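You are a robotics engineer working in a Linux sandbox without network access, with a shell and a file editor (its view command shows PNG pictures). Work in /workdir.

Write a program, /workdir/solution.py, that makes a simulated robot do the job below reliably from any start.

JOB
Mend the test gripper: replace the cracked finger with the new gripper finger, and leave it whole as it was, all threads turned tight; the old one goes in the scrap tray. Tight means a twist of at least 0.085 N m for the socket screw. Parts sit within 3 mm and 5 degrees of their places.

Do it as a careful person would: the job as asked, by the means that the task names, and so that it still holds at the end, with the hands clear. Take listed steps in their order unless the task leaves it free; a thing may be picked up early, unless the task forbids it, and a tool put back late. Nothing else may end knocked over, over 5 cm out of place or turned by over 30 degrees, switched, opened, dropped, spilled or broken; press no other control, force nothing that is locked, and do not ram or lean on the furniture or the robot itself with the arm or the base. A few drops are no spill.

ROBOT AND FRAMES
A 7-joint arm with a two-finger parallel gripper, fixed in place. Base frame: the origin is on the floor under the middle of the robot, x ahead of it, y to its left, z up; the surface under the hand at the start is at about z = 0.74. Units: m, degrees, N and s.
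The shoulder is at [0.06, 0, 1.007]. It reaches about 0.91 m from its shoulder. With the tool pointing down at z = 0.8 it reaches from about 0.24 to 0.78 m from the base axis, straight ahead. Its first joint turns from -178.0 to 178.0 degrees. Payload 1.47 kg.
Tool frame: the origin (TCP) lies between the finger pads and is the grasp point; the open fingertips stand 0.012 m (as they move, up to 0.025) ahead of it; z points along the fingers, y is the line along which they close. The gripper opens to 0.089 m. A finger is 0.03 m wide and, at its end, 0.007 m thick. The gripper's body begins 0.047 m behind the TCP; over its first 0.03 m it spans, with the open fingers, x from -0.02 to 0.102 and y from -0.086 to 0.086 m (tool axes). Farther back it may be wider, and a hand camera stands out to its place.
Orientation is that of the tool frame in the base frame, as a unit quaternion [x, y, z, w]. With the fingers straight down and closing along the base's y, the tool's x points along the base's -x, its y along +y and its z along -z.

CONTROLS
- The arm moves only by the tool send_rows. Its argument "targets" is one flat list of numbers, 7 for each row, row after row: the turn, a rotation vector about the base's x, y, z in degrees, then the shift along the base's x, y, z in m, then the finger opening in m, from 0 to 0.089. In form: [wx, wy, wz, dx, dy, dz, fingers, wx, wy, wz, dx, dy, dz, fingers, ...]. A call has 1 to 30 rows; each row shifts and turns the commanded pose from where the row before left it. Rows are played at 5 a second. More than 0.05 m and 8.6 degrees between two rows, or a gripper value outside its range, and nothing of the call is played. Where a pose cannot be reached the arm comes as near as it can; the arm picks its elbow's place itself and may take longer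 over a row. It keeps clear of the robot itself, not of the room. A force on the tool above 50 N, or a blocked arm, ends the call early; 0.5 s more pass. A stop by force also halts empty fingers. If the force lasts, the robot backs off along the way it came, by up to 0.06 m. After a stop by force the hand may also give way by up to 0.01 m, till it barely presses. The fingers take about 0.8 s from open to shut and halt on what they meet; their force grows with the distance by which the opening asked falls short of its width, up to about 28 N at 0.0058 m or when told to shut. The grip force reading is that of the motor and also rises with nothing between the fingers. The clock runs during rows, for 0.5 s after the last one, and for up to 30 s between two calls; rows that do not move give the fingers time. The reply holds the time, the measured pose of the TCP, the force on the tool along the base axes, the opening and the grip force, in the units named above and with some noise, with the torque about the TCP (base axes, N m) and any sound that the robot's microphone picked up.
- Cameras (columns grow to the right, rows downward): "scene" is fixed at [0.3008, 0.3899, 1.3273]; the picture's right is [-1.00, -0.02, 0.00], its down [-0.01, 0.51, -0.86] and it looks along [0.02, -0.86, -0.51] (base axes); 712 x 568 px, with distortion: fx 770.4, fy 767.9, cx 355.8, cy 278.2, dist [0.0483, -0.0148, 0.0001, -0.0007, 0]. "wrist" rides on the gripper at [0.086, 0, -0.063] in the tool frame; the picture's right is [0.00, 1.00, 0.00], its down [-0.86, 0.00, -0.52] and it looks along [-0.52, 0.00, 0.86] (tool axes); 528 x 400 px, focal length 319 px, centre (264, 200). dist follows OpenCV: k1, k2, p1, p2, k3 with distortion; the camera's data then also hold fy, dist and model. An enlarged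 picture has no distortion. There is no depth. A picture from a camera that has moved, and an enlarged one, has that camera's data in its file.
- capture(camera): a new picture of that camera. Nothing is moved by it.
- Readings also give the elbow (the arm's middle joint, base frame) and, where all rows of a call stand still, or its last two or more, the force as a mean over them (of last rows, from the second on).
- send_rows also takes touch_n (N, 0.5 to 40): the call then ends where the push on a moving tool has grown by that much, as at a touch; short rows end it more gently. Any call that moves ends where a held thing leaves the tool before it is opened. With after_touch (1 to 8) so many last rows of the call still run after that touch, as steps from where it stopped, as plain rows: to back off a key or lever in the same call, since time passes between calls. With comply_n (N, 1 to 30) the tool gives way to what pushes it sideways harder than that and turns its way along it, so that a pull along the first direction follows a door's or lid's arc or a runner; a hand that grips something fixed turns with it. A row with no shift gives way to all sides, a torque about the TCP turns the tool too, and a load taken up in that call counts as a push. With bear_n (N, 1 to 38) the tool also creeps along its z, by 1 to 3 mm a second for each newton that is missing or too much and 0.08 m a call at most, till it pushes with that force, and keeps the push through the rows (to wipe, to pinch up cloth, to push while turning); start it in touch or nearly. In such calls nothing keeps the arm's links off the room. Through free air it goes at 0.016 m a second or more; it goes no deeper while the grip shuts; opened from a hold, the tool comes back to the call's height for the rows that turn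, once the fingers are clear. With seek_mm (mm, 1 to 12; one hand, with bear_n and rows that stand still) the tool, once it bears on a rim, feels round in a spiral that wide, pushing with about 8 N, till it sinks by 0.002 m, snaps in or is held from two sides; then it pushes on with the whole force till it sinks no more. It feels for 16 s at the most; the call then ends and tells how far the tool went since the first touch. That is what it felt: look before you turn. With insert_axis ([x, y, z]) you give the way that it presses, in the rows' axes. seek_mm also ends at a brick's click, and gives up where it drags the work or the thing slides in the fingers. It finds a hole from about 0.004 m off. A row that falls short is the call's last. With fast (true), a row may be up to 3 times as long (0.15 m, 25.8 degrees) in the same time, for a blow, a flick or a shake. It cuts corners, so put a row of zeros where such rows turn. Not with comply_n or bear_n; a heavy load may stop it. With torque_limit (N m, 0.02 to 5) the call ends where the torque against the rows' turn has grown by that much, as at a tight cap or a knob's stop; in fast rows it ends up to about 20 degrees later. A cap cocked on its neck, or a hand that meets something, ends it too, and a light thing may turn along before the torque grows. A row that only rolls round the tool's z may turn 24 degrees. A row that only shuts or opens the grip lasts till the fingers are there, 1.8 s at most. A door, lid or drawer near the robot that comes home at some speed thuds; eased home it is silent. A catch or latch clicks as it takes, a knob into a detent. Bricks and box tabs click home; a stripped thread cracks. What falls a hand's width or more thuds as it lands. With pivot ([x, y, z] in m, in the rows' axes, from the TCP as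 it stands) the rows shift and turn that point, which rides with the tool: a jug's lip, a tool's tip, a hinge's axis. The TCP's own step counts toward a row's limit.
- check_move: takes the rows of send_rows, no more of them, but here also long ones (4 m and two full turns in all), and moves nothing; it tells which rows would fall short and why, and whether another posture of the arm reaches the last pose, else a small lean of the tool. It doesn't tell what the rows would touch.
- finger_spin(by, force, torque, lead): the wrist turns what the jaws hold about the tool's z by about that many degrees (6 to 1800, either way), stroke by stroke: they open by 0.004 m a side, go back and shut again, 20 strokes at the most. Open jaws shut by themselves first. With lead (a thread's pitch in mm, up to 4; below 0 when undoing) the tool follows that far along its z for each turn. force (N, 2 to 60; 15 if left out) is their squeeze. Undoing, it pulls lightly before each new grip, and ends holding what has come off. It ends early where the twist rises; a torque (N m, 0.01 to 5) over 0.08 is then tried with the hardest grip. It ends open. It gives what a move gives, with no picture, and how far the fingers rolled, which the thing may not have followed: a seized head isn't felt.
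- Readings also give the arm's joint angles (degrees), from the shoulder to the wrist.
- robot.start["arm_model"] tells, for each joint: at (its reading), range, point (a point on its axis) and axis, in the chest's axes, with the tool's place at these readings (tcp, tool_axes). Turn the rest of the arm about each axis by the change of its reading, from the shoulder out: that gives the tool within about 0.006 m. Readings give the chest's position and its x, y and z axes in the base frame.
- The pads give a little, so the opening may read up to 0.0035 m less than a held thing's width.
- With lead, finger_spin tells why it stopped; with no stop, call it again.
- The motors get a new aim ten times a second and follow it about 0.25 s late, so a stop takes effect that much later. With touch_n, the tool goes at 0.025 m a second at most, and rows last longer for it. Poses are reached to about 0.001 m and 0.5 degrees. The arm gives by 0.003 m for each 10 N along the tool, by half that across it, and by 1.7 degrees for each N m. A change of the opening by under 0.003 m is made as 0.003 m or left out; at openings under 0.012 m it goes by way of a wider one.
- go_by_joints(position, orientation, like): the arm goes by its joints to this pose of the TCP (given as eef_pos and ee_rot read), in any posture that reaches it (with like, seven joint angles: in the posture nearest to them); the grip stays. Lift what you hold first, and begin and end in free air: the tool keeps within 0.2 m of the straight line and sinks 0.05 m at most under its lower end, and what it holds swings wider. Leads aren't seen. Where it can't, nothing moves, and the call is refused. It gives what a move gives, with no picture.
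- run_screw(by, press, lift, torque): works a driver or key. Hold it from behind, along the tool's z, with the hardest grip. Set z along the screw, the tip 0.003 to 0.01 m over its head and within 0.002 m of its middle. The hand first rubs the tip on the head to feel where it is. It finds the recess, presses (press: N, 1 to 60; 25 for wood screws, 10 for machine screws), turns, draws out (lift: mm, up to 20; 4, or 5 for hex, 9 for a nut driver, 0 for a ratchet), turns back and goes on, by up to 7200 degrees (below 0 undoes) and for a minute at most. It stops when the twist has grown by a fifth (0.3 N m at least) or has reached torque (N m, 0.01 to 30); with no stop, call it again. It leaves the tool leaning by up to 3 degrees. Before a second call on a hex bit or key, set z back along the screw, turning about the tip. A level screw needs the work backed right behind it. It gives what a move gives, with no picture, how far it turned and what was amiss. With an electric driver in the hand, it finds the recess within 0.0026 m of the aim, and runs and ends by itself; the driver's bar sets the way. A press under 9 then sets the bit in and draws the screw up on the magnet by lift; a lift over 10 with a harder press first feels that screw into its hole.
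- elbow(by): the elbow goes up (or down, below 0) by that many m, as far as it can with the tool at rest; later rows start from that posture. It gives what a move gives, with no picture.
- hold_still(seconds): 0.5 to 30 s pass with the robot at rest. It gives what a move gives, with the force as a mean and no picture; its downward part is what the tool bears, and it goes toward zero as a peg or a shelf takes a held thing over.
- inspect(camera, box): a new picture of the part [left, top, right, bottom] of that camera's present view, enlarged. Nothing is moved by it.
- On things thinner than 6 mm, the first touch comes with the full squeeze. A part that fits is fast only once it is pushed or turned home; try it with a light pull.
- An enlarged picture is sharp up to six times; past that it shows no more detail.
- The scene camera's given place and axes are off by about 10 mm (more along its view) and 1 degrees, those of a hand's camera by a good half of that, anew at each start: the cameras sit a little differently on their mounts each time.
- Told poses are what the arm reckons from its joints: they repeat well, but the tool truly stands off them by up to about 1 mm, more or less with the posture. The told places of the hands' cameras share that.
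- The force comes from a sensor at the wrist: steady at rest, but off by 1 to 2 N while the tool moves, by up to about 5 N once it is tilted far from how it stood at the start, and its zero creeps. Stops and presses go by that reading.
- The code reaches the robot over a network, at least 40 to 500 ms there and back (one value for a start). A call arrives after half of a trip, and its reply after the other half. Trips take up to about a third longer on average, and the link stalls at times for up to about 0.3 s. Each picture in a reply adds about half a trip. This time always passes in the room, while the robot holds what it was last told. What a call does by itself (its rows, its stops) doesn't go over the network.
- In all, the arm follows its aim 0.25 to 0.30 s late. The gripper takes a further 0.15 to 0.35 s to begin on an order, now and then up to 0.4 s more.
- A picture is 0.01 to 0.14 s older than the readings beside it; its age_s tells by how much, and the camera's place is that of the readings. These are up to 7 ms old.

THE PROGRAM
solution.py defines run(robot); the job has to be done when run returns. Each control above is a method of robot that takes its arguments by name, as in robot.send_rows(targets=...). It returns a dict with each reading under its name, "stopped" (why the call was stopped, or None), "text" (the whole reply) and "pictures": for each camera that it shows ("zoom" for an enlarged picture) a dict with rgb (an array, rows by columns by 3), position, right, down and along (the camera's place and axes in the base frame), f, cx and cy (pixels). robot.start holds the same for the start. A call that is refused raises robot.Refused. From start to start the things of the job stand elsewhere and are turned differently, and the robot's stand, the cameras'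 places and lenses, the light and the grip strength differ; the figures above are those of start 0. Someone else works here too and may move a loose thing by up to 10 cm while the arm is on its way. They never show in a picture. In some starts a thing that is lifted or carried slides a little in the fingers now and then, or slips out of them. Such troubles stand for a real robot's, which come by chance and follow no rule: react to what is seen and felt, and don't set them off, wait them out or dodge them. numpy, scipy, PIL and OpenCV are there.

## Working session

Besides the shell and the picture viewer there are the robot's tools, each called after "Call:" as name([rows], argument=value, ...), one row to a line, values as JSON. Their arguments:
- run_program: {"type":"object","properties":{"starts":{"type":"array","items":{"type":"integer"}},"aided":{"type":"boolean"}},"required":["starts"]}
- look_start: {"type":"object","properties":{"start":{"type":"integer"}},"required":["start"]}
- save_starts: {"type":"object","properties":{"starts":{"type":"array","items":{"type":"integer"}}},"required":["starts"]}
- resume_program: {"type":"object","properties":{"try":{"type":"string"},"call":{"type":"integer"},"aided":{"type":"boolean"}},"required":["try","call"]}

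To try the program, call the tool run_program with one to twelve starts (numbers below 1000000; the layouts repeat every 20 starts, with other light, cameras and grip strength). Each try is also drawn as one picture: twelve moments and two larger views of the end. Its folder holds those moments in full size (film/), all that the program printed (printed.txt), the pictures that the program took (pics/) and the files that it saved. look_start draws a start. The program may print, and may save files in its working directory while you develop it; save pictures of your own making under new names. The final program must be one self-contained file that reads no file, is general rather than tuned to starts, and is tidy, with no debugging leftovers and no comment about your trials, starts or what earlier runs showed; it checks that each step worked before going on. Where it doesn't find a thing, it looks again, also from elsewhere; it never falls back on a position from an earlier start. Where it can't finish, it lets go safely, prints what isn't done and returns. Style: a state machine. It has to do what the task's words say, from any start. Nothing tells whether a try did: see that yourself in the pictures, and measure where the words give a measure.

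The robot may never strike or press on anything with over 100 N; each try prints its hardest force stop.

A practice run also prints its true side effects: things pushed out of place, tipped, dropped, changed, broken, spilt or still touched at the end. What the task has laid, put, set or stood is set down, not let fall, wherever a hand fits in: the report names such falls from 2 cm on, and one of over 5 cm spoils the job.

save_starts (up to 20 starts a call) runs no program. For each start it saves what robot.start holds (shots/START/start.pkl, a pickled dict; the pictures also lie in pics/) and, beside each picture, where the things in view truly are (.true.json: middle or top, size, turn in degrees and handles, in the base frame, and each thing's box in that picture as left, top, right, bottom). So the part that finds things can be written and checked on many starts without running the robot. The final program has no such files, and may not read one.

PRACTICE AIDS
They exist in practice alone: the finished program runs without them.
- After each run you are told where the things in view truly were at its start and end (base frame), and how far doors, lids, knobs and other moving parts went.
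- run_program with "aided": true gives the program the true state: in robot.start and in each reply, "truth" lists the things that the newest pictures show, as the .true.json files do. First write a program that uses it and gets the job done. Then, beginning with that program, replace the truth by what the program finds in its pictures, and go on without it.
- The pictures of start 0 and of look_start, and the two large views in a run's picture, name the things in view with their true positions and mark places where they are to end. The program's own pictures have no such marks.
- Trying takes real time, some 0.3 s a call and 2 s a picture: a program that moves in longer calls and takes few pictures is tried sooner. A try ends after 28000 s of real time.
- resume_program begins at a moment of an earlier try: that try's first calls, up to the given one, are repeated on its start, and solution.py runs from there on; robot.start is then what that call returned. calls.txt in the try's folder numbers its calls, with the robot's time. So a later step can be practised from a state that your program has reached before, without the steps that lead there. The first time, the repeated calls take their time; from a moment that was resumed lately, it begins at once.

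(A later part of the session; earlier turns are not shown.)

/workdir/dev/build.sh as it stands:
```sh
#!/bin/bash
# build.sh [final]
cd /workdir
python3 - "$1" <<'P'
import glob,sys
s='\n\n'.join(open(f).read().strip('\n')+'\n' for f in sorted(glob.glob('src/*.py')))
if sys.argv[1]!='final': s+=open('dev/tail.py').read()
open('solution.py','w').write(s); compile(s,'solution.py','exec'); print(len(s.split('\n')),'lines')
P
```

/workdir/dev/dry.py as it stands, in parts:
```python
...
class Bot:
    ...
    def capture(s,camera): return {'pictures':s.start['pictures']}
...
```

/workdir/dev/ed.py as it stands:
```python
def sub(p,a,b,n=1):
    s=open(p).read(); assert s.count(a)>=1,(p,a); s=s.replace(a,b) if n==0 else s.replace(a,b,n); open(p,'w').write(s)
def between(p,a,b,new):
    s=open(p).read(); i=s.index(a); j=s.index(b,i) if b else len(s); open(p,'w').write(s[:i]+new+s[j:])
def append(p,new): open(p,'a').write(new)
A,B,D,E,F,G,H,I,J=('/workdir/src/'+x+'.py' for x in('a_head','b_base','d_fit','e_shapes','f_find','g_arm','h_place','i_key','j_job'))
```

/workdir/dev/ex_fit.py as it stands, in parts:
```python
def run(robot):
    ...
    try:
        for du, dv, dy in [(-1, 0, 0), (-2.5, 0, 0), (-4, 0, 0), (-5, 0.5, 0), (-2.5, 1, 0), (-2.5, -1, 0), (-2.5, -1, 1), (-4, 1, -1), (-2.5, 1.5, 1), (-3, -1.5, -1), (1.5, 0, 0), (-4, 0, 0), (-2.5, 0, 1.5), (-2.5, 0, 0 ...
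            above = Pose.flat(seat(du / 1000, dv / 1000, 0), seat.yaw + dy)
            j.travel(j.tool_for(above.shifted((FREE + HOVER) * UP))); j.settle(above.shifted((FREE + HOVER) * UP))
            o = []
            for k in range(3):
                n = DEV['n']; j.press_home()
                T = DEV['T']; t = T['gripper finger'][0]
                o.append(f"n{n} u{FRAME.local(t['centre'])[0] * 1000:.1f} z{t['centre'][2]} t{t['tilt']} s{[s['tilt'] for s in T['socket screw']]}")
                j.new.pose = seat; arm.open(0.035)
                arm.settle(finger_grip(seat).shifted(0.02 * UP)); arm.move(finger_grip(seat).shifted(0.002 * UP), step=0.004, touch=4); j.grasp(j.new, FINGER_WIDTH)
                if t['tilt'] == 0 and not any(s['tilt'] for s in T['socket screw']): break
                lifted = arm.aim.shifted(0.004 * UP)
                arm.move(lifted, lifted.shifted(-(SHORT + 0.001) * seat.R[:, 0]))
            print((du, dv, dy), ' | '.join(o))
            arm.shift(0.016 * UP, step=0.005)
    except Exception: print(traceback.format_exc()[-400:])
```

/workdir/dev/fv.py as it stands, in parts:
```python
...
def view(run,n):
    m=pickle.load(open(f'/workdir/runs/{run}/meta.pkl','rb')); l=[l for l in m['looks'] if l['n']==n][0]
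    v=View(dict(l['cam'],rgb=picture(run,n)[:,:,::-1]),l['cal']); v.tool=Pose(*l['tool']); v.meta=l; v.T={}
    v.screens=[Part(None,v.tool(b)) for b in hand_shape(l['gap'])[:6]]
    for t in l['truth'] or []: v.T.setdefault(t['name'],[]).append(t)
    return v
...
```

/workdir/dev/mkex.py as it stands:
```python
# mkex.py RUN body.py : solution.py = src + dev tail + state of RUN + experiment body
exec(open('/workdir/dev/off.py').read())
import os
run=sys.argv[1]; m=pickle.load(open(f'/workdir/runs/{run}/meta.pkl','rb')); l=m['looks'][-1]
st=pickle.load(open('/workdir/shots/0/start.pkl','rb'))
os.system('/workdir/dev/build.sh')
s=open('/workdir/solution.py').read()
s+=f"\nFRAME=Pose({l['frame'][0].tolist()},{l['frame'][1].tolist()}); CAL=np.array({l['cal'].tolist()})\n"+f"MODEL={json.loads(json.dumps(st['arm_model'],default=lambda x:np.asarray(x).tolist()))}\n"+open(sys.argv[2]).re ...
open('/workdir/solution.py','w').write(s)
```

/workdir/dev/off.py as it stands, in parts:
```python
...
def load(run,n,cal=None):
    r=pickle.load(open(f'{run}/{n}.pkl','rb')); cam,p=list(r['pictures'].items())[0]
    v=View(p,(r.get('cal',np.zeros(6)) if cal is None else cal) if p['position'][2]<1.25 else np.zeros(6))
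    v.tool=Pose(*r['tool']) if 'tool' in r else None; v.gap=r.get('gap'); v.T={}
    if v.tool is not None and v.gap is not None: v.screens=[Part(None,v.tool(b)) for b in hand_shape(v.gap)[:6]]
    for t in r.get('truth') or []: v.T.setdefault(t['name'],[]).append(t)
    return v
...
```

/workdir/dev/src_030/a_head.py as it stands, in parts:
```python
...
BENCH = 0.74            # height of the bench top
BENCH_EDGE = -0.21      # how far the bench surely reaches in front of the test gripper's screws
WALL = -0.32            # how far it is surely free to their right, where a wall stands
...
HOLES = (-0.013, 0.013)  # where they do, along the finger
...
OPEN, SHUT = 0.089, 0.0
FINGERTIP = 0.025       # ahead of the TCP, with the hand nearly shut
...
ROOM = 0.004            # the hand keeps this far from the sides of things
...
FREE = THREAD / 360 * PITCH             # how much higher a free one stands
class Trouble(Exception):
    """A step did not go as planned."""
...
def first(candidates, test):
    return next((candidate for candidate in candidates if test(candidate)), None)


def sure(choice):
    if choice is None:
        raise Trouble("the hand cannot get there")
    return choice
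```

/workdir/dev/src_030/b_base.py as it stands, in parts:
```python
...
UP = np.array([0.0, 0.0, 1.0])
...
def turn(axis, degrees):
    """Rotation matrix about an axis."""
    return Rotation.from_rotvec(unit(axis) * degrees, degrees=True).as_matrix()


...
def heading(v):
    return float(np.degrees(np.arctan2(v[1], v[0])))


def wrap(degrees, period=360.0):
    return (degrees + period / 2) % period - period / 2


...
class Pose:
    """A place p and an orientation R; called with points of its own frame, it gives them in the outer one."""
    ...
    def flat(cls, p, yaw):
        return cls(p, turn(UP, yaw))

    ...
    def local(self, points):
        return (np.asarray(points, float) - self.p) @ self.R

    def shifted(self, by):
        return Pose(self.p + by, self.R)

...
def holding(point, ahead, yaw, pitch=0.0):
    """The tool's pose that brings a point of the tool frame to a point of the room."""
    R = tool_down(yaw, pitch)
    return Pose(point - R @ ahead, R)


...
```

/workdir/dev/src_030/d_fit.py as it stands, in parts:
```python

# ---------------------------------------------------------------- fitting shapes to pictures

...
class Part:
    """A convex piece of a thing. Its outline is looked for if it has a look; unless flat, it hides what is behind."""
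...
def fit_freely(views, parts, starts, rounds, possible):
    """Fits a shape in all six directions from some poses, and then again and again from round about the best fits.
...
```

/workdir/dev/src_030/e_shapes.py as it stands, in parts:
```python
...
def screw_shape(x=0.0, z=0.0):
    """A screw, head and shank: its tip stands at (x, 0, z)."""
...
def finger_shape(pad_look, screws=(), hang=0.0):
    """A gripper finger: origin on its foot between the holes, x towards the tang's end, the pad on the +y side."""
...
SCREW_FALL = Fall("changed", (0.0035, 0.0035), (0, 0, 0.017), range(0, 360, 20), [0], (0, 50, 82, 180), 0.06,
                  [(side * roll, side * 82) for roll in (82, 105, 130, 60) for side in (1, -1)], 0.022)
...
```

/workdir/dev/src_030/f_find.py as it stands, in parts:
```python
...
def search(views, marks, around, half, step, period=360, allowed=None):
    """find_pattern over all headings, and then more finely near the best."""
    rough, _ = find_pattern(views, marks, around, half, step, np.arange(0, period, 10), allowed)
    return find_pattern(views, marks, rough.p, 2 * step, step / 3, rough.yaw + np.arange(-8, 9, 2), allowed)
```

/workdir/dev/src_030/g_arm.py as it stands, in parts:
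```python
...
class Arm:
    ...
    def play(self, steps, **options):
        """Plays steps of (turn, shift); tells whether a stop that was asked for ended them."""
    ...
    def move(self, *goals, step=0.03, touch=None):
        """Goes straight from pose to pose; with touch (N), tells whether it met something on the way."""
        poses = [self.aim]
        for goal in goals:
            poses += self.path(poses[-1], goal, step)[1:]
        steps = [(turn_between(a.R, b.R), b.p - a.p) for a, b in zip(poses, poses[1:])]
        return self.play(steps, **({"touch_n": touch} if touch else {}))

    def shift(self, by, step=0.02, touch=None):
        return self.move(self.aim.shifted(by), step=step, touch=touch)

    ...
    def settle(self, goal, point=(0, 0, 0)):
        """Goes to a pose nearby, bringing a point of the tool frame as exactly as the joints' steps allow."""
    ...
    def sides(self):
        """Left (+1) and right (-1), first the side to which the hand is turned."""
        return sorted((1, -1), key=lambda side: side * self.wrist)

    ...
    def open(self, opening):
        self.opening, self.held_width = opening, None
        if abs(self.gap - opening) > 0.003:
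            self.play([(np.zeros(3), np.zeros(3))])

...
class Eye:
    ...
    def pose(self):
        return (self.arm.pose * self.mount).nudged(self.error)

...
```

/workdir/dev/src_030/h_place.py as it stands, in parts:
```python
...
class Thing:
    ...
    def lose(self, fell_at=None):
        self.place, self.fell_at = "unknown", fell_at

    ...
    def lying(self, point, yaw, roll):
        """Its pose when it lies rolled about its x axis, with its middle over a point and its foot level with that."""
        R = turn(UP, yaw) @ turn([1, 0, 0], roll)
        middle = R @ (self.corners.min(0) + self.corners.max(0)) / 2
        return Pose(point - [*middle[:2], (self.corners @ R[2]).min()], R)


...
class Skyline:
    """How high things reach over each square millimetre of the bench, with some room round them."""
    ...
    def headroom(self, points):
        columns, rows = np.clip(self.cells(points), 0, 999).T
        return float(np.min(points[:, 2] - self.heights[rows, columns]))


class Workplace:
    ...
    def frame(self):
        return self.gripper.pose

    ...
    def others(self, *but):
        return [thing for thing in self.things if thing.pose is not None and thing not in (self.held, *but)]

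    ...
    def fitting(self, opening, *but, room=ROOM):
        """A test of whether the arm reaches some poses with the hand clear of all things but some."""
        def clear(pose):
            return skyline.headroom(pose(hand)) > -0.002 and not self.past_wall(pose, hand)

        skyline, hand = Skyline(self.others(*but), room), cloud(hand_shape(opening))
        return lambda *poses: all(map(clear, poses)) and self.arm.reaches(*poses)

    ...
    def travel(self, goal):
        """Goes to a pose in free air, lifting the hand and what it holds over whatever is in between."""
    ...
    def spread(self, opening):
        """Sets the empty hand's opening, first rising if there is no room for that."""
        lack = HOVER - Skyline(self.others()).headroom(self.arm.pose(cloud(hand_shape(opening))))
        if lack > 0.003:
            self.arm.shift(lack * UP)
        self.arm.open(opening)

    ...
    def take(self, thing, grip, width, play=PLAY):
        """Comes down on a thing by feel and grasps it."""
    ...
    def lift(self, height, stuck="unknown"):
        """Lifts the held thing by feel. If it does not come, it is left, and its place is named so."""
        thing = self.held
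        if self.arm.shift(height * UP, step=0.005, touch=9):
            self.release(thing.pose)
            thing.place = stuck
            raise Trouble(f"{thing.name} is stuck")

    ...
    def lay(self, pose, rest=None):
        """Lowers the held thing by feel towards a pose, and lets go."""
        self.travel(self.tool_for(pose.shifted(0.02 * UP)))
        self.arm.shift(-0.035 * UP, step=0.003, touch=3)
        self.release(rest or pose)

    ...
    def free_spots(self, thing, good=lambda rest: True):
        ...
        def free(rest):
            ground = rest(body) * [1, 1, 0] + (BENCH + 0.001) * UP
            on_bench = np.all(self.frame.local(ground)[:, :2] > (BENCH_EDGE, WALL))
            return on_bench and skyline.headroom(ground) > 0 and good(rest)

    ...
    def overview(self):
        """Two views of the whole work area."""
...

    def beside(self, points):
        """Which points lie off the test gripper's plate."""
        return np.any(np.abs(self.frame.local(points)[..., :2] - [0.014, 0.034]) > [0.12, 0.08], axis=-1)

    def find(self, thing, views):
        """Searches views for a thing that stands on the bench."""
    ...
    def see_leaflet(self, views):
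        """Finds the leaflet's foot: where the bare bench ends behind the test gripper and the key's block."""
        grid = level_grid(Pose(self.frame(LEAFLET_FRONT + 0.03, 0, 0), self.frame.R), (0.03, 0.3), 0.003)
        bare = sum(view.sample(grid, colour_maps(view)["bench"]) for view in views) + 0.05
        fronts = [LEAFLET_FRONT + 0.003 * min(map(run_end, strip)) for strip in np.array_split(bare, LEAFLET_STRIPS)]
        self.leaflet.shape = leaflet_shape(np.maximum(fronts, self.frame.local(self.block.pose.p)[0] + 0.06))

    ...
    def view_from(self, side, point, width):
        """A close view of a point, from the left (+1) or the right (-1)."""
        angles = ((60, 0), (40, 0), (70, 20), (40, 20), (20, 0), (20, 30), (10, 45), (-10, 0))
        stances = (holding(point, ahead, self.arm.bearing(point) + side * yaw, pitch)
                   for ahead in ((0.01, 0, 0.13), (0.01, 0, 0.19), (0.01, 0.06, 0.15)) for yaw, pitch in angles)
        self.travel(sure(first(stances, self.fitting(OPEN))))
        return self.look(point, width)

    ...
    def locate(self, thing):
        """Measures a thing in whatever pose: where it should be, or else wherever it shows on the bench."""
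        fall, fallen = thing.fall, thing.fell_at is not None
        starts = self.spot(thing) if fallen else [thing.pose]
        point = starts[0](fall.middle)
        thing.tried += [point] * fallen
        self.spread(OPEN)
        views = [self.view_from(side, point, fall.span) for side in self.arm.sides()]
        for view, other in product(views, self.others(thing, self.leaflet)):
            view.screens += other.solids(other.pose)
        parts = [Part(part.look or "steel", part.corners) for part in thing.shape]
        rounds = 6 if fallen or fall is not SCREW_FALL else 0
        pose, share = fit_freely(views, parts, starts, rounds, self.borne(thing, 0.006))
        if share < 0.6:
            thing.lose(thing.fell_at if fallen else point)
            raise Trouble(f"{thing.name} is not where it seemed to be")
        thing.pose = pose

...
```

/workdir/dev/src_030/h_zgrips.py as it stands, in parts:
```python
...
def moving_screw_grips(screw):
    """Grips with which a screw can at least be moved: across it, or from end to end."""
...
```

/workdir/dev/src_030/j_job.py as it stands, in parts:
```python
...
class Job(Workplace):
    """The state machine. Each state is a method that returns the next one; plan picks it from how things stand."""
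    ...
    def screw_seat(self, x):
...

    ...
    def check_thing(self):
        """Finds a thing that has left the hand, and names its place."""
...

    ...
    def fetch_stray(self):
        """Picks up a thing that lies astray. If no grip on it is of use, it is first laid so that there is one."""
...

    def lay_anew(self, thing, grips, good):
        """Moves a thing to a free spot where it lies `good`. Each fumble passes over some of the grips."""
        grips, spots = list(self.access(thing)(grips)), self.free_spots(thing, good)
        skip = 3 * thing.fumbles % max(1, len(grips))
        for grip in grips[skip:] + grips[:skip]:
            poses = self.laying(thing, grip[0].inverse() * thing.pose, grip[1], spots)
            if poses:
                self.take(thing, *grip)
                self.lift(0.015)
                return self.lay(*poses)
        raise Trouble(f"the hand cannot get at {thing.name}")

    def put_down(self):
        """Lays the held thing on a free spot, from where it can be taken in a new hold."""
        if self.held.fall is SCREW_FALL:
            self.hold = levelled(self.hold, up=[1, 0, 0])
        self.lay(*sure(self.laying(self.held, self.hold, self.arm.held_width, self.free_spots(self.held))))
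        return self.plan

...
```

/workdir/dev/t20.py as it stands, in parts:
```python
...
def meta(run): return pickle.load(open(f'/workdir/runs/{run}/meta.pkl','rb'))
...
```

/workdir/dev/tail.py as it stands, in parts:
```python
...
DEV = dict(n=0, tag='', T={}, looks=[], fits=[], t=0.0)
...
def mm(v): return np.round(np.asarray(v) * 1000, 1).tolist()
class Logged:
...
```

```bash
cd /workdir; export OMP_NUM_THREADS=1; python3 - <<'E'
exec(open('/workdir/dev/ed.py').read())
sub(J,'''        raise Trouble(f"the hand cannot get at {thing.name}")
''','''        self.drag(thing, candidates)
        raise Trouble(f"the hand could not get at {thing.name}")

    def drag(self, thing, grips):
        """Draws a thing out to where one of some grips gets at it, with the shut fingertips on its top."""
        def leads_out(way):
            return (all(skyline.headroom(corners + share * way) > -0.002 for share in np.linspace(0.2, 1, 9))
                    and self.on_bench(corners + 2 * way)
                    and any(access([(pose.shifted(way), width) for pose, width in grips])))

        corners, skyline, access = thing.pose(thing.corners), Skyline(self.others(thing), 0), self.access(thing)
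        top, fits = corners[corners[:, 2] > corners[:, 2].max() - 0.001].mean(0), self.fitting(SHUT, thing, room=ROOM / 2)
        tools = [holding(top, (x, 0, FINGERTIP), self.frame.yaw + yaw)
                 for x in (0, -0.011, 0.011) for yaw in sorted(range(-165, 180, 15), key=abs)]
        ways = [length * turn(UP, yaw)[0] for length in (0.03, 0.06) for yaw in range(0, 360, 15)]
        tool, way = sure(first(product(tools, filter(leads_out, ways)), lambda drag: fits(
            *(drag[0].shifted(share * drag[1] - 0.003 * UP) for share in np.linspace(0, 1, 5)))))
        self.spread(SHUT)
        self.travel(tool.shifted(0.015 * UP))
        self.arm.shift(-0.02 * UP, step=0.003, touch=3)
        self.arm.shift(way, step=0.003, touch=10)
        self.arm.shift(0.02 * UP)
        thing.lose(top + way)
''')
sub(J,'''    def lay_anew(self, thing, grips, good):''','''    def lay_anew(self, thing, candidates, good):''')
sub(J,'''list(self.access(thing)(grips)), self.free_spots''','''list(self.access(thing)(candidates)), self.free_spots''')
sub(H,'''            on_bench = np.all(self.frame.local(ground)[:, :2] > (BENCH_EDGE, WALL))
            return on_bench and skyline''','''            return self.on_bench(ground) and skyline''')
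sub(H,'''    def beside(self, points):''','''    def on_bench(self, points):
        return np.all(self.frame.local(points)[:, :2] > (BENCH_EDGE, WALL))

    def beside(self, points):''')
E
cat > dev/ex_drag.py <<'E'
def run(robot):
    global JOB
    R = Logged(robot)
    R.start = dict(R.start); R.start.setdefault('arm_model', MODEL); R.start.update(robot.hold_still(seconds=0.5)); R.start['pictures'] = robot.capture(camera='wrist')['pictures']
    j = JOB = Job(R); j.eye.error = CAL; j.gripper.pose = j.leaflet.pose = FRAME; j.old.pose = j.seat
    try:
        views = j.overview(); j.earlier = [None, None]
        for thing in (j.tray, j.block, j.new): j.find(thing, views)
        j.see_leaflet(views)
        s = j.screws[HOLES[0]]; r = j.screws[HOLES[1]]; r.place = 'free'; r.pose = j.screw_seat(HOLES[1]).shifted(FREE * UP)
        def true():
            return [(mm(FRAME.local(t['centre'])), t['tilt'], round(wrap(t['yaw'] - FRAME.yaw))) for t in DEV['T']['socket screw']]
        print(true())
        s.pose = s.lying(FRAME(-0.084, -0.0501, 0), FRAME.yaw - 79, 82); s.place = 'unknown'
        j.check_thing(); print(s.place, mm(FRAME.local(s.pose.p)))
        try: j.fetch_stray()
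        except Trouble as e: print(e)
        j.spread(OPEN); j.overview(); print(true())
    except Exception: print(traceback.format_exc()[-500:])
    finally: pickle.dump({k: DEV[k] for k in ('looks', 'fits')}, open('meta.pkl', 'wb'))
E
python3 dev/mkex.py 030_start103 dev/ex_drag.py
```

```text
2189 lines
```

Call:
resume_program(try="030_start103", call=219, aided=true)

```text
start 103: the program ran to its end; ended at 429 s after 21 calls; force stops 0; side effects: none; picture: runs/031_start103/film.png
truly, at the start (base frame, m): gripper finger middle [0.458, 0.197, 0.75], turned 26.0 degrees; socket screw middle [0.497, 0.407, 0.773], turned -45.0 degrees; socket screw middle [0.479, 0.388, 0.773], turned -45.0 degrees; cracked finger middle [0.46, 0.373, 0.778], turned -45.0 degrees; scrap top [0.329, 0.527, 0.744], turned -45.0 degrees; motor driver middle [0.11, 0.583, 0.753], turned -45.0 degrees; plug-in relay middle [0.187, 0.619, 0.758], turned -45.0 degrees; motor driver middle [0.06, 0.633, 0.755], turned -45.0 degrees; plug-in relay middle [0.235, 0.667, 0.758], turned -45.0 degrees; motor driver middle [0.011, 0.682, 0.753], turned -45.0 degrees; scrap tray middle [0.329, 0.527, 0.754], turned -45.0 degrees; processor card middle [0.3, 0.722, 0.776], turned -45.0 degrees; card stand middle [0.302, 0.723, 0.748], turned -45.0 degrees
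truly, at the end (base frame, m): gripper finger middle [0.458, 0.197, 0.75], turned 26.0 degrees; socket screw middle [0.497, 0.407, 0.778], turned 53.0 degrees; socket screw middle [0.474, 0.304, 0.744], turned -171.0 degrees; cracked finger middle [0.46, 0.373, 0.778], turned -45.0 degrees; scrap top [0.329, 0.527, 0.744], turned -45.0 degrees; hex key middle [0.65, 0.273, 0.797], turned 146.0 degrees; tool block middle [0.627, 0.289, 0.756], turned -34.0 degrees
[([12.8, 0.8, 38.0], 0, 8), ([-84.2, -50.5, 4.0], 81, -76)]
astray [-73.7, -47.8, 3.4]
the hand could not get at the front screw
[([12.8, 0.8, 38.0], 0, 8), ([-76.4, -55.5, 4.0], 80, 144)]
```

```bash
cd /workdir; export OMP_NUM_THREADS=1; dev/build.sh >/dev/null; cat > dev/t23.py <<'E'
# non-fallen screw checks: share by rounds; also the same start moved to the other (maybe empty) hole
exec(open('/workdir/dev/fv.py').read().split("if __name__")[0])
import re,time
from multiprocessing import Pool
def one(run):
    out=[]; txt=open(f'/workdir/runs/{run}/notes.txt').read().split('\n'); m=pickle.load(open(f'/workdir/runs/{run}/meta.pkl','rb')); new=None; first=True
    for i,l in enumerate(txt):
        g=re.search(r'(confirm|locate) the new finger (?:mid )?\[(.*?)\].* y(\S+) q',l)
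        if g: new=(g[1],np.array(eval(g[2]))/1000,float(g[3]))
        if 'CHECK_THING' in txt[i-1] and re.search(r'locate the (front|rear) screw|screw is not where',l) and new:
            n=int(l[1:].split()[0]); f=[f for f in m['fits'] if f['n']==n][-1]; vs=[view(run,k) for k,_ in f['px']]; F=Pose(*vs[0].meta['frame'])
            P=Pose.flat(F(*new[1][:2],0),F.yaw+new[2]); P=P if new[0]=='confirm' else Pose(P(0.037,-0.0025,0),P.R)
            x=HOLES['rear' in l]; start=P*Pose.flat([x,0,0],0)
            if np.linalg.norm(f['pose'][0]-start.p)>0.012: continue
            for v in vs: v.screens+=[Part(None,P(p.corners)) for p in finger_shape('blue',[HOLES[0]]*(x>0)) if p.walls is not None]
            parts=[Part(p.look or 'steel',p.corners) for p in screw_shape()]; ok=lambda p: p(np.concatenate([q.corners for q in parts]))[:,2].min()>BENCH-0.006
            s=f'{run} {n} was {f["share"]:.2f}'
            for st in [start]+[P*Pose.flat([HOLES[1],0,0],0)]*(x<0 and first):
                s+=' |'
                for r in (0,2,6):
                    t=time.time(); p,q=fit_freely(vs,parts,[st],r,ok); s+=f' {q:.2f}'
                s+=f' {np.round(st.local(p(0,0,0.018))*1000).astype(int)} {time.time()-t:.0f}s'
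            first=False; out.append(s)
    return out
runs=[r.split('/')[-1] for r in sorted(glob.glob('/workdir/runs/030_*')+glob.glob('/workdir/runs/029_*9?'))]
with Pool(2) as p: print('\n'.join(sum(p.map(one,runs,1),[])))
E
time python3 dev/t23.py
```

```text
029_start91 204 was 0.83 | 0.83 0.90 0.90 [ 1  0 17] 1s | 0.25 0.31 0.31 [ 1  0 13] 4s
029_start91 233 was 0.93 | 0.93 0.93 0.93 [ 0 -1 18] 0s
029_start92 225 was 0.95 | 0.95 0.95 0.95 [ 1 -1 18] 0s | 0.00 0.30 0.57 [-5  7 58] 5s
029_start92 257 was 0.95 | 0.95 0.95 0.95 [ 0  0 17] 0s
029_start93 202 was 0.96 | 0.96 0.96 0.96 [ 1  0 18] 0s | 0.00 0.26 0.31 [-2 -4 17] 5s
029_start93 231 was 0.97 | 0.97 0.97 0.97 [ 0  0 18] 0s
029_start94 203 was 0.90 | 0.90 0.90 0.90 [ 1  0 18] 0s | 0.00 0.27 0.39 [-11 -12  44] 6s
029_start94 232 was 0.93 | 0.93 0.93 0.93 [ 0  1 18] 0s
029_start95 227 was 0.85 | 0.85 0.85 0.85 [ 1  0 18] 0s | 0.19 0.25 0.57 [-1 16 96] 5s
029_start95 255 was 0.95 | 0.95 0.95 0.95 [ 1  1 18] 0s
029_start96 222 was 0.85 | 0.85 0.88 0.88 [ 1  0 18] 1s | 0.33 0.37 0.37 [ 0  0 16] 5s
029_start96 329 was 0.90 | 0.90 0.90 0.90 [ 0  0 18] 0s
029_start97 258 was 0.96 | 0.96 0.96 0.96 [ 1  0 18] 0s | 0.24 0.27 0.29 [ 1 -2 11] 5s
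029_start97 288 was 0.92 | 0.92 0.92 0.92 [ 0  0 18] 0s
029_start98 306 was 0.64 | 0.63 0.87 0.87 [-1  0 18] 1s | 0.00 0.24 0.35 [ 0 -2 26] 6s
029_start98 340 was 0.84 | 0.85 0.91 0.91 [ 1  0 18] 1s
029_start99 210 was 0.85 | 0.84 0.89 0.89 [ 0  0 18] 1s | 0.33 0.37 0.48 [ 0  5 26] 5s
029_start99 239 was 0.80 | 0.80 0.85 0.85 [ 0 -1 18] 3s
030_start100 206 was 0.87 | 0.87 0.87 0.87 [ 1  0 18] 0s | 0.30 0.35 0.41 [-1 -3 12] 5s
030_start100 237 was 0.90 | 0.90 0.90 0.90 [ 1  0 18] 0s
030_start102 222 was 0.95 | 0.95 0.95 0.95 [ 1 -1 18] 0s | 0.00 0.30 0.42 [ 1  4 34] 4s
030_start102 252 was 0.95 | 0.95 0.95 0.95 [ 1  0 18] 0s
030_start104 215 was 0.91 | 0.91 0.91 0.91 [ 0 -1 18] 0s | 0.30 0.36 0.39 [ 0  2 19] 6s
030_start104 244 was 0.97 | 0.97 0.97 0.97 [ 0  1 18] 0s
030_start105 240 was 0.91 | 0.91 0.91 0.91 [ 0  1 18] 0s | 0.22 0.25 0.61 [-12  10  56] 5s
030_start105 268 was 0.98 | 0.98 0.98 0.98 [ 0  1 18] 0s
030_start106 228 was 0.93 | 0.93 0.93 0.93 [ 1  1 18] 0s | 0.41 0.46 0.55 [ 0  1 29] 6s
030_start106 260 was 0.69 | 0.69 0.82 0.84 [ 1  1 18] 7s
030_start107 200 was 0.97 | 0.97 0.97 0.97 [ 1  1 18] 0s | 0.24 0.27 0.29 [ 2  0 14] 4s
030_start107 237 was 0.94 | 0.94 0.94 0.94 [ 1  1 18] 0s
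030_start107 306 was 0.90 | 0.91 0.91 0.91 [ 0  0 18] 0s
030_start107 311 was 0.59 | 0.61 0.91 0.91 [-1 -3 17] 1s
030_start108 203 was 0.93 | 0.93 0.93 0.93 [ 0  0 18] 0s | 0.00 0.38 0.65 [-57 -20 105] 8s
030_start108 233 was 0.87 | 0.87 0.87 0.87 [ 0  1 19] 0s
030_start109 218 was 0.94 | 0.95 0.95 0.95 [ 1  0 18] 0s | 0.30 0.33 0.52 [-20   2  31] 6s
030_start109 247 was 0.95 | 0.95 0.95 0.95 [ 0  0 18] 0s
030_start110 213 was 0.85 | 0.85 0.85 0.85 [ 0  0 18] 0s | 0.19 0.37 0.41 [ 3  0 27] 5s
030_start110 244 was 0.92 | 0.92 0.92 0.92 [ 1  0 18] 0s
030_start122 228 was 0.93 | 0.93 0.93 0.93 [ 0 -1 18] 0s | 0.00 0.32 0.40 [ 3  5 29] 5s
030_start122 257 was 0.87 | 0.87 0.87 0.87 [ 0  0 18] 0s
030_start122 307 was 0.94 | 0.95 0.95 0.95 [ 0 -2 18] 0s
030_start122 311 was 0.93 | 0.92 0.92 0.92 [ 0 -2 18] 0s
030_start124 210 was 0.94 | 0.94 0.94 0.94 [ 0  0 18] 0s | 0.29 0.35 0.40 [ 1  2 19] 6s
030_start124 242 was 0.95 | 0.95 0.95 0.95 [ 1  0 18] 0s
real	1m27.524s
user	2m42.369s
sys	0m0.396s
```

```bash
cd /workdir; for k in "screw" "hex key" "new finger" "cracked finger"; do echo "$k:"; for d in runs/0{2[0-5],29,30}_*; do grep -h -A1 "locate the [a-z ]*$k" $d/notes.txt | awk -v d=${d#runs/0} '/locate/{q=$NF} /_place astray/{print q, d}'; done | sort | awk '{c[$1]++; if($1<"q0.76") w[$1]=w[$1] " " substr($2,1,3) substr($2,9)} END{for(k in c) print k, c[k], w[k]}' | sort | tr '\n' ';'; echo; done
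```

```text
screw:
q0.61 2  30_107 30_107;q0.62 1  30_107;q0.63 1  30_107;q0.64 1  30_107;q0.65 2  30_107 30_107;q0.66 2  30_107 30_107;q0.69 1  30_107;q0.79 1 ;q0.83 1 ;q0.85 3 ;q0.86 3 ;q0.87 1 ;q0.91 1 ;q0.92 1 ;q0.97 1 ;
hex key:
q0.92 1 ;q0.93 2 ;q0.94 2 ;q0.95 1 ;q0.96 2 ;q0.97 3 ;q0.98 4 ;
new finger:
q0.85 2 ;q0.86 16 ;q0.87 11 ;q0.88 5 ;q0.89 5 ;q0.90 4 ;q0.91 1 ;q0.92 3 ;
cracked finger:
q0.89 2 ;q0.90 1 ;q0.91 1 ;q0.92 1 ;q0.93 1 ;q0.94 1 ;
```

```bash
cd /workdir; export OMP_NUM_THREADS=1; python3 - <<'E'
exec(open('/workdir/dev/ed.py').read())
sub(H,'''rounds = 6 if fallen or fall is not SCREW_FALL else 0''','''rounds = 6 if fallen or fall is not SCREW_FALL else 2''')
sub(H,'''        if share < 0.6:
            thing.lose(thing.fell_at''','''        if share < (0.7 if fallen else 0.6):
            thing.lose(thing.fell_at''')
s=open('/workdir/dev/ex_drag.py').read()
i=s.index('        s.pose = s.lying'); k=s.index('    except Exception')
s=s[:i]+'''        def truth_pose():
            j.spread(OPEN); j.overview()
            t = min(DEV['T']['socket screw'], key=lambda t: t['centre'][2]); c = np.array(t['centre'])
            vs = [j.view_from(side, c, 0.06) for side in j.arm.sides()]
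            turns = [turn(UP, yaw) @ turn([1, 0, 0], 82) for yaw in range(0, 360, 20)]
            parts = [Part(part.look or "steel", part.corners) for part in s.shape]
            s.pose, q = fit_freely(vs, parts, [Pose(c - R @ [0, 0, 0.0105], R) for R in turns], 3, lambda p: True); s.place = 'astray'
            return f"{mm(FRAME.local(c))} head {np.round(heading(s.pose.R[:, 2]) - FRAME.yaw)} q{q:.2f}"
        for goal in [None, (-0.05, -0.0525, 0, 88), (-0.1125, 0.0, 0, 2), (-0.02, -0.021, 0.006, -90), (-0.06, -0.0525, 0, -90)]:
            if goal:
                grips = list(j.access(s)(moving_screw_grips(s.pose))); j.take(s, *grips[0]); j.lift(0.015)
                j.lay(s.lying(FRAME(*goal[:3]), FRAME.yaw + goal[3], 82 * np.sign(s.pose.R[2, 1])))
            print('at', truth_pose())
            for k in range(3):
                try: j.drag(s, moving_screw_grips(s.pose))
                except Trouble as e: print(e); break
                print('  to', mm(FRAME.local(s.fell_at)), '->', truth_pose())
                if any(j.access(s)(moving_screw_grips(s.pose))): break
'''+s[k:]
open('/workdir/dev/ex_drag.py','w').write(s)
E
python3 dev/mkex.py 030_start103 dev/ex_drag.py
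```

```text
2189 lines
```

Call:
resume_program(try="030_start103", call=219, aided=true)

```text
start 103: the program ran to its end; ended at 682 s after 147 calls; force stops 1, the hardest at 50 N; side effects: gr worn is still touched; gr screw1 is still touched; picture: runs/032_start103/film.png
truly, at the start (base frame, m): gripper finger middle [0.458, 0.197, 0.75], turned 26.0 degrees; socket screw middle [0.497, 0.407, 0.773], turned -45.0 degrees; socket screw middle [0.479, 0.388, 0.773], turned -45.0 degrees; cracked finger middle [0.46, 0.373, 0.778], turned -45.0 degrees; scrap top [0.329, 0.527, 0.744], turned -45.0 degrees; motor driver middle [0.11, 0.583, 0.753], turned -45.0 degrees; plug-in relay middle [0.187, 0.619, 0.758], turned -45.0 degrees; motor driver middle [0.06, 0.633, 0.755], turned -45.0 degrees; plug-in relay middle [0.235, 0.667, 0.758], turned -45.0 degrees; motor driver middle [0.011, 0.682, 0.753], turned -45.0 degrees; scrap tray middle [0.329, 0.527, 0.754], turned -45.0 degrees; processor card middle [0.3, 0.722, 0.776], turned -45.0 degrees; card stand middle [0.302, 0.723, 0.748], turned -45.0 degrees
truly, at the end (base frame, m): gripper finger middle [0.458, 0.197, 0.75], turned 26.0 degrees; socket screw middle [0.497, 0.407, 0.778], turned 53.0 degrees; socket screw middle [0.49, 0.368, 0.786], turned 153.0 degrees; cracked finger middle [0.46, 0.373, 0.778], turned -45.0 degrees; scrap top [0.329, 0.527, 0.744], turned -45.0 degrees; tool block middle [0.627, 0.289, 0.756], turned -34.0 degrees; hex key middle [0.65, 0.273, 0.797], turned 146.0 degrees; scrap tray middle [0.329, 0.527, 0.754], turned -45.0 degrees; leaflet middle [0.61, 0.662, 0.873], turned -42.0 degrees; plug-in relay middle [0.235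, 0.667, 0.758], turned -45.0 degrees; plug-in relay middle [0.187, 0.619, 0.758], turned -45.0 degrees; processor card middle [0.3, 0.722, 0.776], turned -45.0 degrees; card stand middle [0.302, 0.723, 0.748], turned -45.0 degrees; motor driver middle [0.11, 0.583, 0.753], turned -45.0 degrees
[([12.8, 0.8, 38.0], 0, 8), ([-84.2, -50.5, 4.0], 81, -76)]
at [-84.2, -50.5, 4.0] head -167.0 q0.81
  to [-70.2, -73.1, 10.0] -> [-75.7, -59.0, 4.0] head -159.0 q0.77
  to [-61.5, -83.5, 10.5] -> [-70.8, -64.0, 4.0] head -142.0 q0.83
at [-48.1, -54.2, 4.0] head -2.0 q0.83
  to [-18.4, -76.0, 11.5] -> [-48.1, -55.6, 4.0] head -2.0 q0.84
at [-113.7, 3.3, 4.0] head -93.0 q0.85
  to [-121.7, -34.2, 11.2] -> [-114.4, 4.0, 4.0] head -93.0 q0.85
  to [-129.1, -30.3, 10.2] -> [-116.6, 4.7, 4.0] head -93.0 q0.92
 ~~~~~~~~~~~~~^^^^^^^^^^^^^^^^^^^^^^^^^^^^^^^^^^^^^^^^^^^^^^^^^^^^^^^^^^^^^^^^^^^^^^^^^^^^
  File "solution.py", line 692, in move
    return self.play(steps, **({"touch_n": touch} if touch else {}))
           ~~~~~~~~~^^^^^^^^^^^^^^^^^^^^^^^^^^^^^^^^^^^^^^^^^^^^^^^^
  File "solution.py", line 656, in play
    raise Bumped(stop)
<run_path>.Bumped: stopped in row 16: the force on the tool passed its limit at 50 N (the readings are from after the stop); the commanded pose is now the measured one
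```

```bash
cd /workdir; python3 - <<'E'
import json
L=[json.loads(l) for l in open('runs/032_start103/log.jsonl')]
for i,l in enumerate(L):
    if l['args'].get('touch_n')==10:
        for e in L[i-1:i+1]:
            r=e['reply']; print(e['n'],len(e['args']['targets'])//7,r['eef_pos'],r['ft_force'],(r['stopped'] or '')[:20])
for e in L[-3:]:
    r=e['reply']; print(e['n'],e['call'],len(e['args'].get('targets',[]))//7,r.get('eef_pos'),r.get('ft_force'))
E
```

```text
16 7 [0.4616, 0.2971, 0.774] [0.2, 0.0, 0.0] stopped in row 7: th
17 11 [0.4915, 0.2967, 0.7736] [0.2, -0.1, -0.6] 
31 7 [0.4753, 0.2938, 0.7741] [-0.3, -0.3, -0.5] stopped in row 7: th
32 10 [0.5044, 0.2935, 0.7745] [-0.1, 0.0, -0.6] 
69 7 [0.5001, 0.3307, 0.7741] [0.1, -0.5, -0.1] stopped in row 7: th
70 11 [0.5295, 0.3298, 0.7742] [0.3, -0.3, -0.1] 
109 7 [0.4127, 0.3135, 0.7744] [0.4, 0.0, 0.1] stopped in row 7: th
110 11 [0.4274, 0.2871, 0.774] [0.1, 0.1, -0.2] 
125 7 [0.4212, 0.308, 0.774] [0.6, 0.0, 0.5] stopped in row 7: th
126 10 [0.4286, 0.2791, 0.7738] [0.1, -0.1, -0.1] 
143 send_rows 1 [0.3995, 0.3144, 0.7684] [0.2, 0.3, -0.1]
144 send_rows 4 [0.3993, 0.3141, 0.7835] [0.2, 0.1, 0.1]
145 send_rows 16 [0.4884, 0.3748, 0.8105] [-0.1, -0.7, 1.7]
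```

```bash
cd /workdir; export OMP_NUM_THREADS=1; python3 - <<'E'
exec(open('/workdir/dev/ed.py').read())
sub(J,'''        self.arm.shift(way, step=0.003, touch=10)
''','''        self.arm.play([(np.zeros(3), way / 20 * (row > 5)) for row in range(26)], bear_n=4, touch_n=12)
''')
sub('/workdir/dev/ex_drag.py',"(-0.02, -0.021, 0.006, -90), (-0.06, -0.0525, 0, -90)]","(-0.06, -0.0525, 0, -90), (-0.05, -0.058, 0, 180)]")
E
python3 dev/mkex.py 030_start103 dev/ex_drag.py
```

```text
2189 lines
```

Call:
resume_program(try="030_start103", call=219, aided=true)

```text
start 103: the program ran to its end; ended at 648 s after 117 calls; force stops 0; side effects: none; picture: runs/033_start103/film.png
truly, at the start (base frame, m): gripper finger middle [0.458, 0.197, 0.75], turned 26.0 degrees; socket screw middle [0.497, 0.407, 0.773], turned -45.0 degrees; socket screw middle [0.479, 0.388, 0.773], turned -45.0 degrees; cracked finger middle [0.46, 0.373, 0.778], turned -45.0 degrees; scrap top [0.329, 0.527, 0.744], turned -45.0 degrees; motor driver middle [0.11, 0.583, 0.753], turned -45.0 degrees; plug-in relay middle [0.187, 0.619, 0.758], turned -45.0 degrees; motor driver middle [0.06, 0.633, 0.755], turned -45.0 degrees; plug-in relay middle [0.235, 0.667, 0.758], turned -45.0 degrees; motor driver middle [0.011, 0.682, 0.753], turned -45.0 degrees; scrap tray middle [0.329, 0.527, 0.754], turned -45.0 degrees; processor card middle [0.3, 0.722, 0.776], turned -45.0 degrees; card stand middle [0.302, 0.723, 0.748], turned -45.0 degrees
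truly, at the end (base frame, m): gripper finger middle [0.458, 0.197, 0.75], turned 26.0 degrees; socket screw middle [0.497, 0.407, 0.778], turned 53.0 degrees; socket screw middle [0.485, 0.321, 0.744], turned -43.0 degrees; cracked finger middle [0.46, 0.373, 0.778], turned -45.0 degrees; scrap top [0.329, 0.527, 0.744], turned -45.0 degrees; tool block middle [0.627, 0.289, 0.756], turned -34.0 degrees; hex key middle [0.65, 0.273, 0.797], turned 146.0 degrees; scrap tray middle [0.329, 0.527, 0.754], turned -45.0 degrees; leaflet middle [0.61, 0.662, 0.873], turned -42.0 degrees; plug-in relay middle [0.187, 0.619, 0.758], turned -45.0 degrees; plug-in relay middle [0.235, 0.667, 0.758], turned -45.0 degrees; processor card middle [0.3, 0.722, 0.776], turned -45.0 degrees; card stand middle [0.302, 0.723, 0.748], turned -45.0 degrees
[([12.8, 0.8, 38.0], 0, 8), ([-84.2, -50.5, 4.0], 81, -76)]
at [-84.2, -50.5, 4.0] head -169.0 q0.81
  to [-70.5, -73.2, 10.6] -> [-76.4, -52.7, 4.0] head -172.0 q0.79
  to [-62.5, -74.4, 10.2] -> [-65.8, -56.2, 4.0] head -170.0 q0.79
at [-57.3, -50.6, 4.0] head 0.0 q0.78
  to [-27.0, -72.2, 12.4] -> [-55.2, -49.9, 4.0] head -3.0 q0.86
  to [-24.4, -71.9, 11.7] -> [-53.1, -50.6, 4.0] head 4.0 q0.82
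  to [-23.4, -72.0, 11.5] -> [-47.5, -60.5, 4.0] head 23.0 q0.87
f.arm.move(*(Pose([*pose.p[:2], z], pose.R) for pose, z in zip(poses, heights)), goal)
    ~~~~~~~~~~~~~^^^^^^^^^^^^^^^^^^^^^^^^^^^^^^^^^^^^^^^^^^^^^^^^^^^^^^^^^^^^^^^^^^^^^^^^^^^^
  File "solution.py", line 692, in move
    return self.play(steps, **({"touch_n": touch} if touch else {}))
           ~~~~~~~~~^^^^^^^^^^^^^^^^^^^^^^^^^^^^^^^^^^^^^^^^^^^^^^^^
  File "solution.py", line 652, in play
    raise Dropped("it slipped out of the fingers")
<run_path>.Dropped: it slipped out of the fingers
```

```bash
cd /workdir; python3 - <<'E'
import json
L=[json.loads(l) for l in open('runs/033_start103/log.jsonl')]
for i,l in enumerate(L):
    if l['args'].get('touch_n')==12:
        for e in L[i-1:i+1]:
            r=e['reply']; print(e['n'],len(e['args']['targets'])//7,r['eef_pos'],r['ft_force'],(r['stopped'] or '')[:90])
        print('   ',r['text'][:0])
print(L[i]['reply']['text'][:0]); print([l for l in L if l['args'].get('touch_n')==12][2]['reply']['text'][:600])
E
```

```text
16 7 [0.4611, 0.2964, 0.7741] [0.1, -0.2, 0.2] stopped in row 7: the force on the tool changed by as much as was asked; the commanded pos
17 26 [0.4903, 0.2969, 0.7646] [-3.8, -1.0, 6.2] 
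    
31 7 [0.4674, 0.3011, 0.774] [-0.5, 0.0, 0.0] stopped in row 7: the force on the tool changed by as much as was asked; the commanded pos
32 26 [0.4971, 0.3012, 0.7662] [0.0, -0.3, -0.3] 
    
66 7 [0.4919, 0.3267, 0.7738] [0.1, -0.5, 2.4] 
67 26 [0.5204, 0.3273, 0.7646] [-2.7, -0.8, 4.6] 
    
81 7 [0.4931, 0.3305, 0.774] [0.2, -0.1, 0.2] stopped in row 7: the force on the tool changed by as much as was asked; the commanded pos
82 26 [0.5223, 0.3312, 0.7645] [-3.9, -0.9, 6.8] 
    
96 7 [0.4932, 0.3299, 0.774] [0.0, -0.3, 0.5] stopped in row 7: the force on the tool changed by as much as was asked; the commanded pos
97 26 [0.5227, 0.3297, 0.7663] [-0.1, 0.3, 0.2] 
    

t: 545.5
eef_pos: [0.5204, 0.3273, 0.7646]
ee_rot: [0.924, 0.383, 0.002, 0.001]
ft_force: [-2.7, -0.8, 4.6]
wrist_torque: [0.02, 0.09, -0.01]
finger_gap: 0.0
grip_force: 18.8
joint angles: [22.3, 34.9, 14.4, 105.2, -12.7, 41.3, -1.1]
elbow: [0.249, 0.0918, 1.2181]
joints allow a turn about the tool's z of: [220.0, -200.0]
chest position: [-0.0003, -0.0002, 1.0071]
chest axes: [[1.0, 0.0, 0.0001], [0.0, 1.0, 0.0001], [-0.0001, -0.0001, 1.0]]
```

```bash
cd /workdir; export OMP_NUM_THREADS=1; python3 - <<'E'
exec(open('/workdir/dev/ed.py').read())
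sub(J,"self.drag(thing, candidates)","self.push_out(thing, candidates)")
between(J,'    def drag(self','    def put_down','''    def pushes(self, thing, grips):
        """Strokes (from, to) of the shut fingertips that bring a thing to where one of some grips gets at it."""
        corners, skyline, access = thing.pose(thing.corners), Skyline(self.others(thing), 0), self.access(thing)
        top, fits = corners[corners[:, 2].argmax()], self.fitting(SHUT, thing, room=ROOM / 2)
        middle, shares = corners[corners[:, 2] > top[2] - 0.0015].mean(0), np.linspace(0, 1, 9)
        heights = [z for z in BENCH + np.array([0.002, 0.007, 0.016]) if z < top[2] - 0.002]
        for length, yaw in product((0.025, 0.05), range(0, 360, 15)):
            ahead = turn(UP, yaw)[:, 0]
            if (all(skyline.headroom(corners + share * length * ahead) > -0.002 for share in shares[2:])
                    and self.on_bench(corners + 2 * length * ahead)
                    and any(access([(pose.shifted(length * ahead), width) for pose, width in grips]))):
                back = ((middle - corners) @ ahead).max() + 0.01
                stroke = (back + length - 0.012) * ahead
                tools = (holding([*(middle - back * ahead)[:2], z], (x, 0, FINGERTIP), yaw + side)
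                         for z, x, side in product(heights, (0, -0.012, 0.012), (90, -90)))
                tool = first(tools, lambda tool: fits(*(tool.shifted(share * stroke) for share in shares)))
                if tool:
                    yield tool, tool.shifted(stroke)

    def push_out(self, thing, grips):
        strokes = list(islice(self.pushes(thing, grips), 8))
        if strokes:
            start, end = strokes[3 * thing.fumbles % len(strokes)]
            thing.fumbles += 1
            self.spread(SHUT)
            self.travel(start.shifted(0.025 * UP))
            self.arm.settle(start.shifted(0.02 * UP))
            self.arm.move(start, step=0.003, touch=3)
            self.arm.shift(end.p - start.p, step=0.003, touch=8)
            self.arm.shift(0.025 * UP)
            thing.lose(end.p)

''')
s=open('/workdir/dev/ex_drag.py').read()
s=s.replace("j.drag(s, moving_screw_grips(s.pose))","n = DEV['n']; j.push_out(s, moving_screw_grips(s.pose))\n                except Trouble as e: print(e); break\n                try: s.fell_at[0]; assert DEV['n'] > n").replace("""assert DEV['n'] > n
                except Trouble as e""","""assert DEV['n'] > n
                except Exception as e""")
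open('/workdir/dev/ex_drag.py','w').write(s)
E
python3 dev/mkex.py 030_start103 dev/ex_drag.py
```

```text
2200 lines
```

Call:
resume_program(try="030_start103", call=219, aided=true)

```text
start 103: the program ran to its end; ended at 540 s after 79 calls; force stops 0; side effects: none; picture: runs/034_start103/film.png
truly, at the start (base frame, m): gripper finger middle [0.458, 0.197, 0.75], turned 26.0 degrees; socket screw middle [0.497, 0.407, 0.773], turned -45.0 degrees; socket screw middle [0.479, 0.388, 0.773], turned -45.0 degrees; cracked finger middle [0.46, 0.373, 0.778], turned -45.0 degrees; scrap top [0.329, 0.527, 0.744], turned -45.0 degrees; motor driver middle [0.11, 0.583, 0.753], turned -45.0 degrees; plug-in relay middle [0.187, 0.619, 0.758], turned -45.0 degrees; motor driver middle [0.06, 0.633, 0.755], turned -45.0 degrees; plug-in relay middle [0.235, 0.667, 0.758], turned -45.0 degrees; motor driver middle [0.011, 0.682, 0.753], turned -45.0 degrees; scrap tray middle [0.329, 0.527, 0.754], turned -45.0 degrees; processor card middle [0.3, 0.722, 0.776], turned -45.0 degrees; card stand middle [0.302, 0.723, 0.748], turned -45.0 degrees
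truly, at the end (base frame, m): gripper finger middle [0.458, 0.197, 0.75], turned 26.0 degrees; socket screw middle [0.497, 0.407, 0.778], turned 53.0 degrees; socket screw middle [0.473, 0.279, 0.744], turned -50.0 degrees; cracked finger middle [0.46, 0.373, 0.778], turned -45.0 degrees; scrap top [0.329, 0.527, 0.744], turned -45.0 degrees; tool block middle [0.627, 0.289, 0.756], turned -34.0 degrees; hex key middle [0.65, 0.273, 0.797], turned 146.0 degrees; scrap tray middle [0.329, 0.527, 0.754], turned -45.0 degrees; leaflet middle [0.61, 0.662, 0.873], turned -42.0 degrees; plug-in relay middle [0.187, 0.619, 0.758], turned -45.0 degrees
[([12.8, 0.8, 38.0], 0, 8), ([-84.2, -50.5, 4.0], 81, -76)]
at [-84.2, -50.5, 4.0] head -168.0 q0.83
  to [-86.2, -68.7, 32.0] -> [-66.5, -52.7, 4.0] head -146.0 q0.81
  to [-81.2, -65.8, 32.0] -> [-72.2, -59.8, 4.0] head -152.0 q0.82
  to [-89.7, -70.7, 32.0] -> [-96.3, -72.4, 4.0] head -156.0 q0.82
f.arm.move(*(Pose([*pose.p[:2], z], pose.R) for pose, z in zip(poses, heights)), goal)
    ~~~~~~~~~~~~~^^^^^^^^^^^^^^^^^^^^^^^^^^^^^^^^^^^^^^^^^^^^^^^^^^^^^^^^^^^^^^^^^^^^^^^^^^^^
  File "solution.py", line 692, in move
    return self.play(steps, **({"touch_n": touch} if touch else {}))
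           ~~~~~~~~~^^^^^^^^^^^^^^^^^^^^^^^^^^^^^^^^^^^^^^^^^^^^^^^^
  File "solution.py", line 652, in play
    raise Dropped("it slipped out of the fingers")
<run_path>.Dropped: it slipped out of the fingers
```

```bash
cd /workdir; cat > dev/lt.py <<'E'
import json,sys
L=[json.loads(l) for l in open(f'runs/{sys.argv[1]}/log.jsonl')]
for e in L[int(sys.argv[2]):int(sys.argv[3]) if len(sys.argv)>3 else None]:
    r=e['reply']
    if 'eef_pos' in r: print(e['n'],len(e['args'].get('targets',[]))//7,r['eef_pos'],r['finger_gap'],r['ft_force'],(r['stopped'] or '')[:50])
E
python3 dev/lt.py 034_start103 -5; python3 dev/lt.py 033_start103 -5; grep -h take runs/03[34]_start103/notes.txt
```

```text
73 2 [0.47, 0.2706, 0.7875] 0.0247 [0.2, -0.2, 0.0] 
74 6 [0.4698, 0.2706, 0.7671] 0.0247 [0.0, -0.1, 0.0] 
75 1 [0.4698, 0.2705, 0.767] 0.0096 [0.3, -0.2, -0.3] 
76 4 [0.4695, 0.2703, 0.7825] 0.0096 [0.1, -0.4, -0.4] 
77 30 [0.476, 0.2847, 0.7832] 0.0 [-0.1, -0.3, -0.4] stopped in row 8: the held thing left the tool; th
111 2 [0.5089, 0.3167, 0.7856] 0.0281 [0.1, 0.1, -0.2] 
112 6 [0.5092, 0.3171, 0.7661] 0.0281 [-0.1, 0.2, 0.1] 
113 1 [0.5092, 0.3171, 0.766] 0.0216 [0.1, 0.4, 0.0] 
114 4 [0.5087, 0.3172, 0.7809] 0.0216 [0.0, 0.4, -0.3] 
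115 19 [0.4824, 0.3161, 0.7827] 0.0 [-0.1, -0.4, -0.1] stopped in row 5: the held thing left the tool; th
[49 t499]    take the front screw hold [-10.8, -10.5, 21.6] [-0.0, 57.3] pitch 0 true centre [-11.8, -0.3, 21.8]
[113 t645]    take the front screw hold [-11.8, 10.5, 22.0] [-0.0, -57.3] pitch 0 true centre [-11.9, 0.5, 22.0]
[75 t536]    take the front screw hold [18.0, -0.0, 24.7] [-56.3, 0.0] pitch 0 true centre [7.7, -0.6, 23.0]
```

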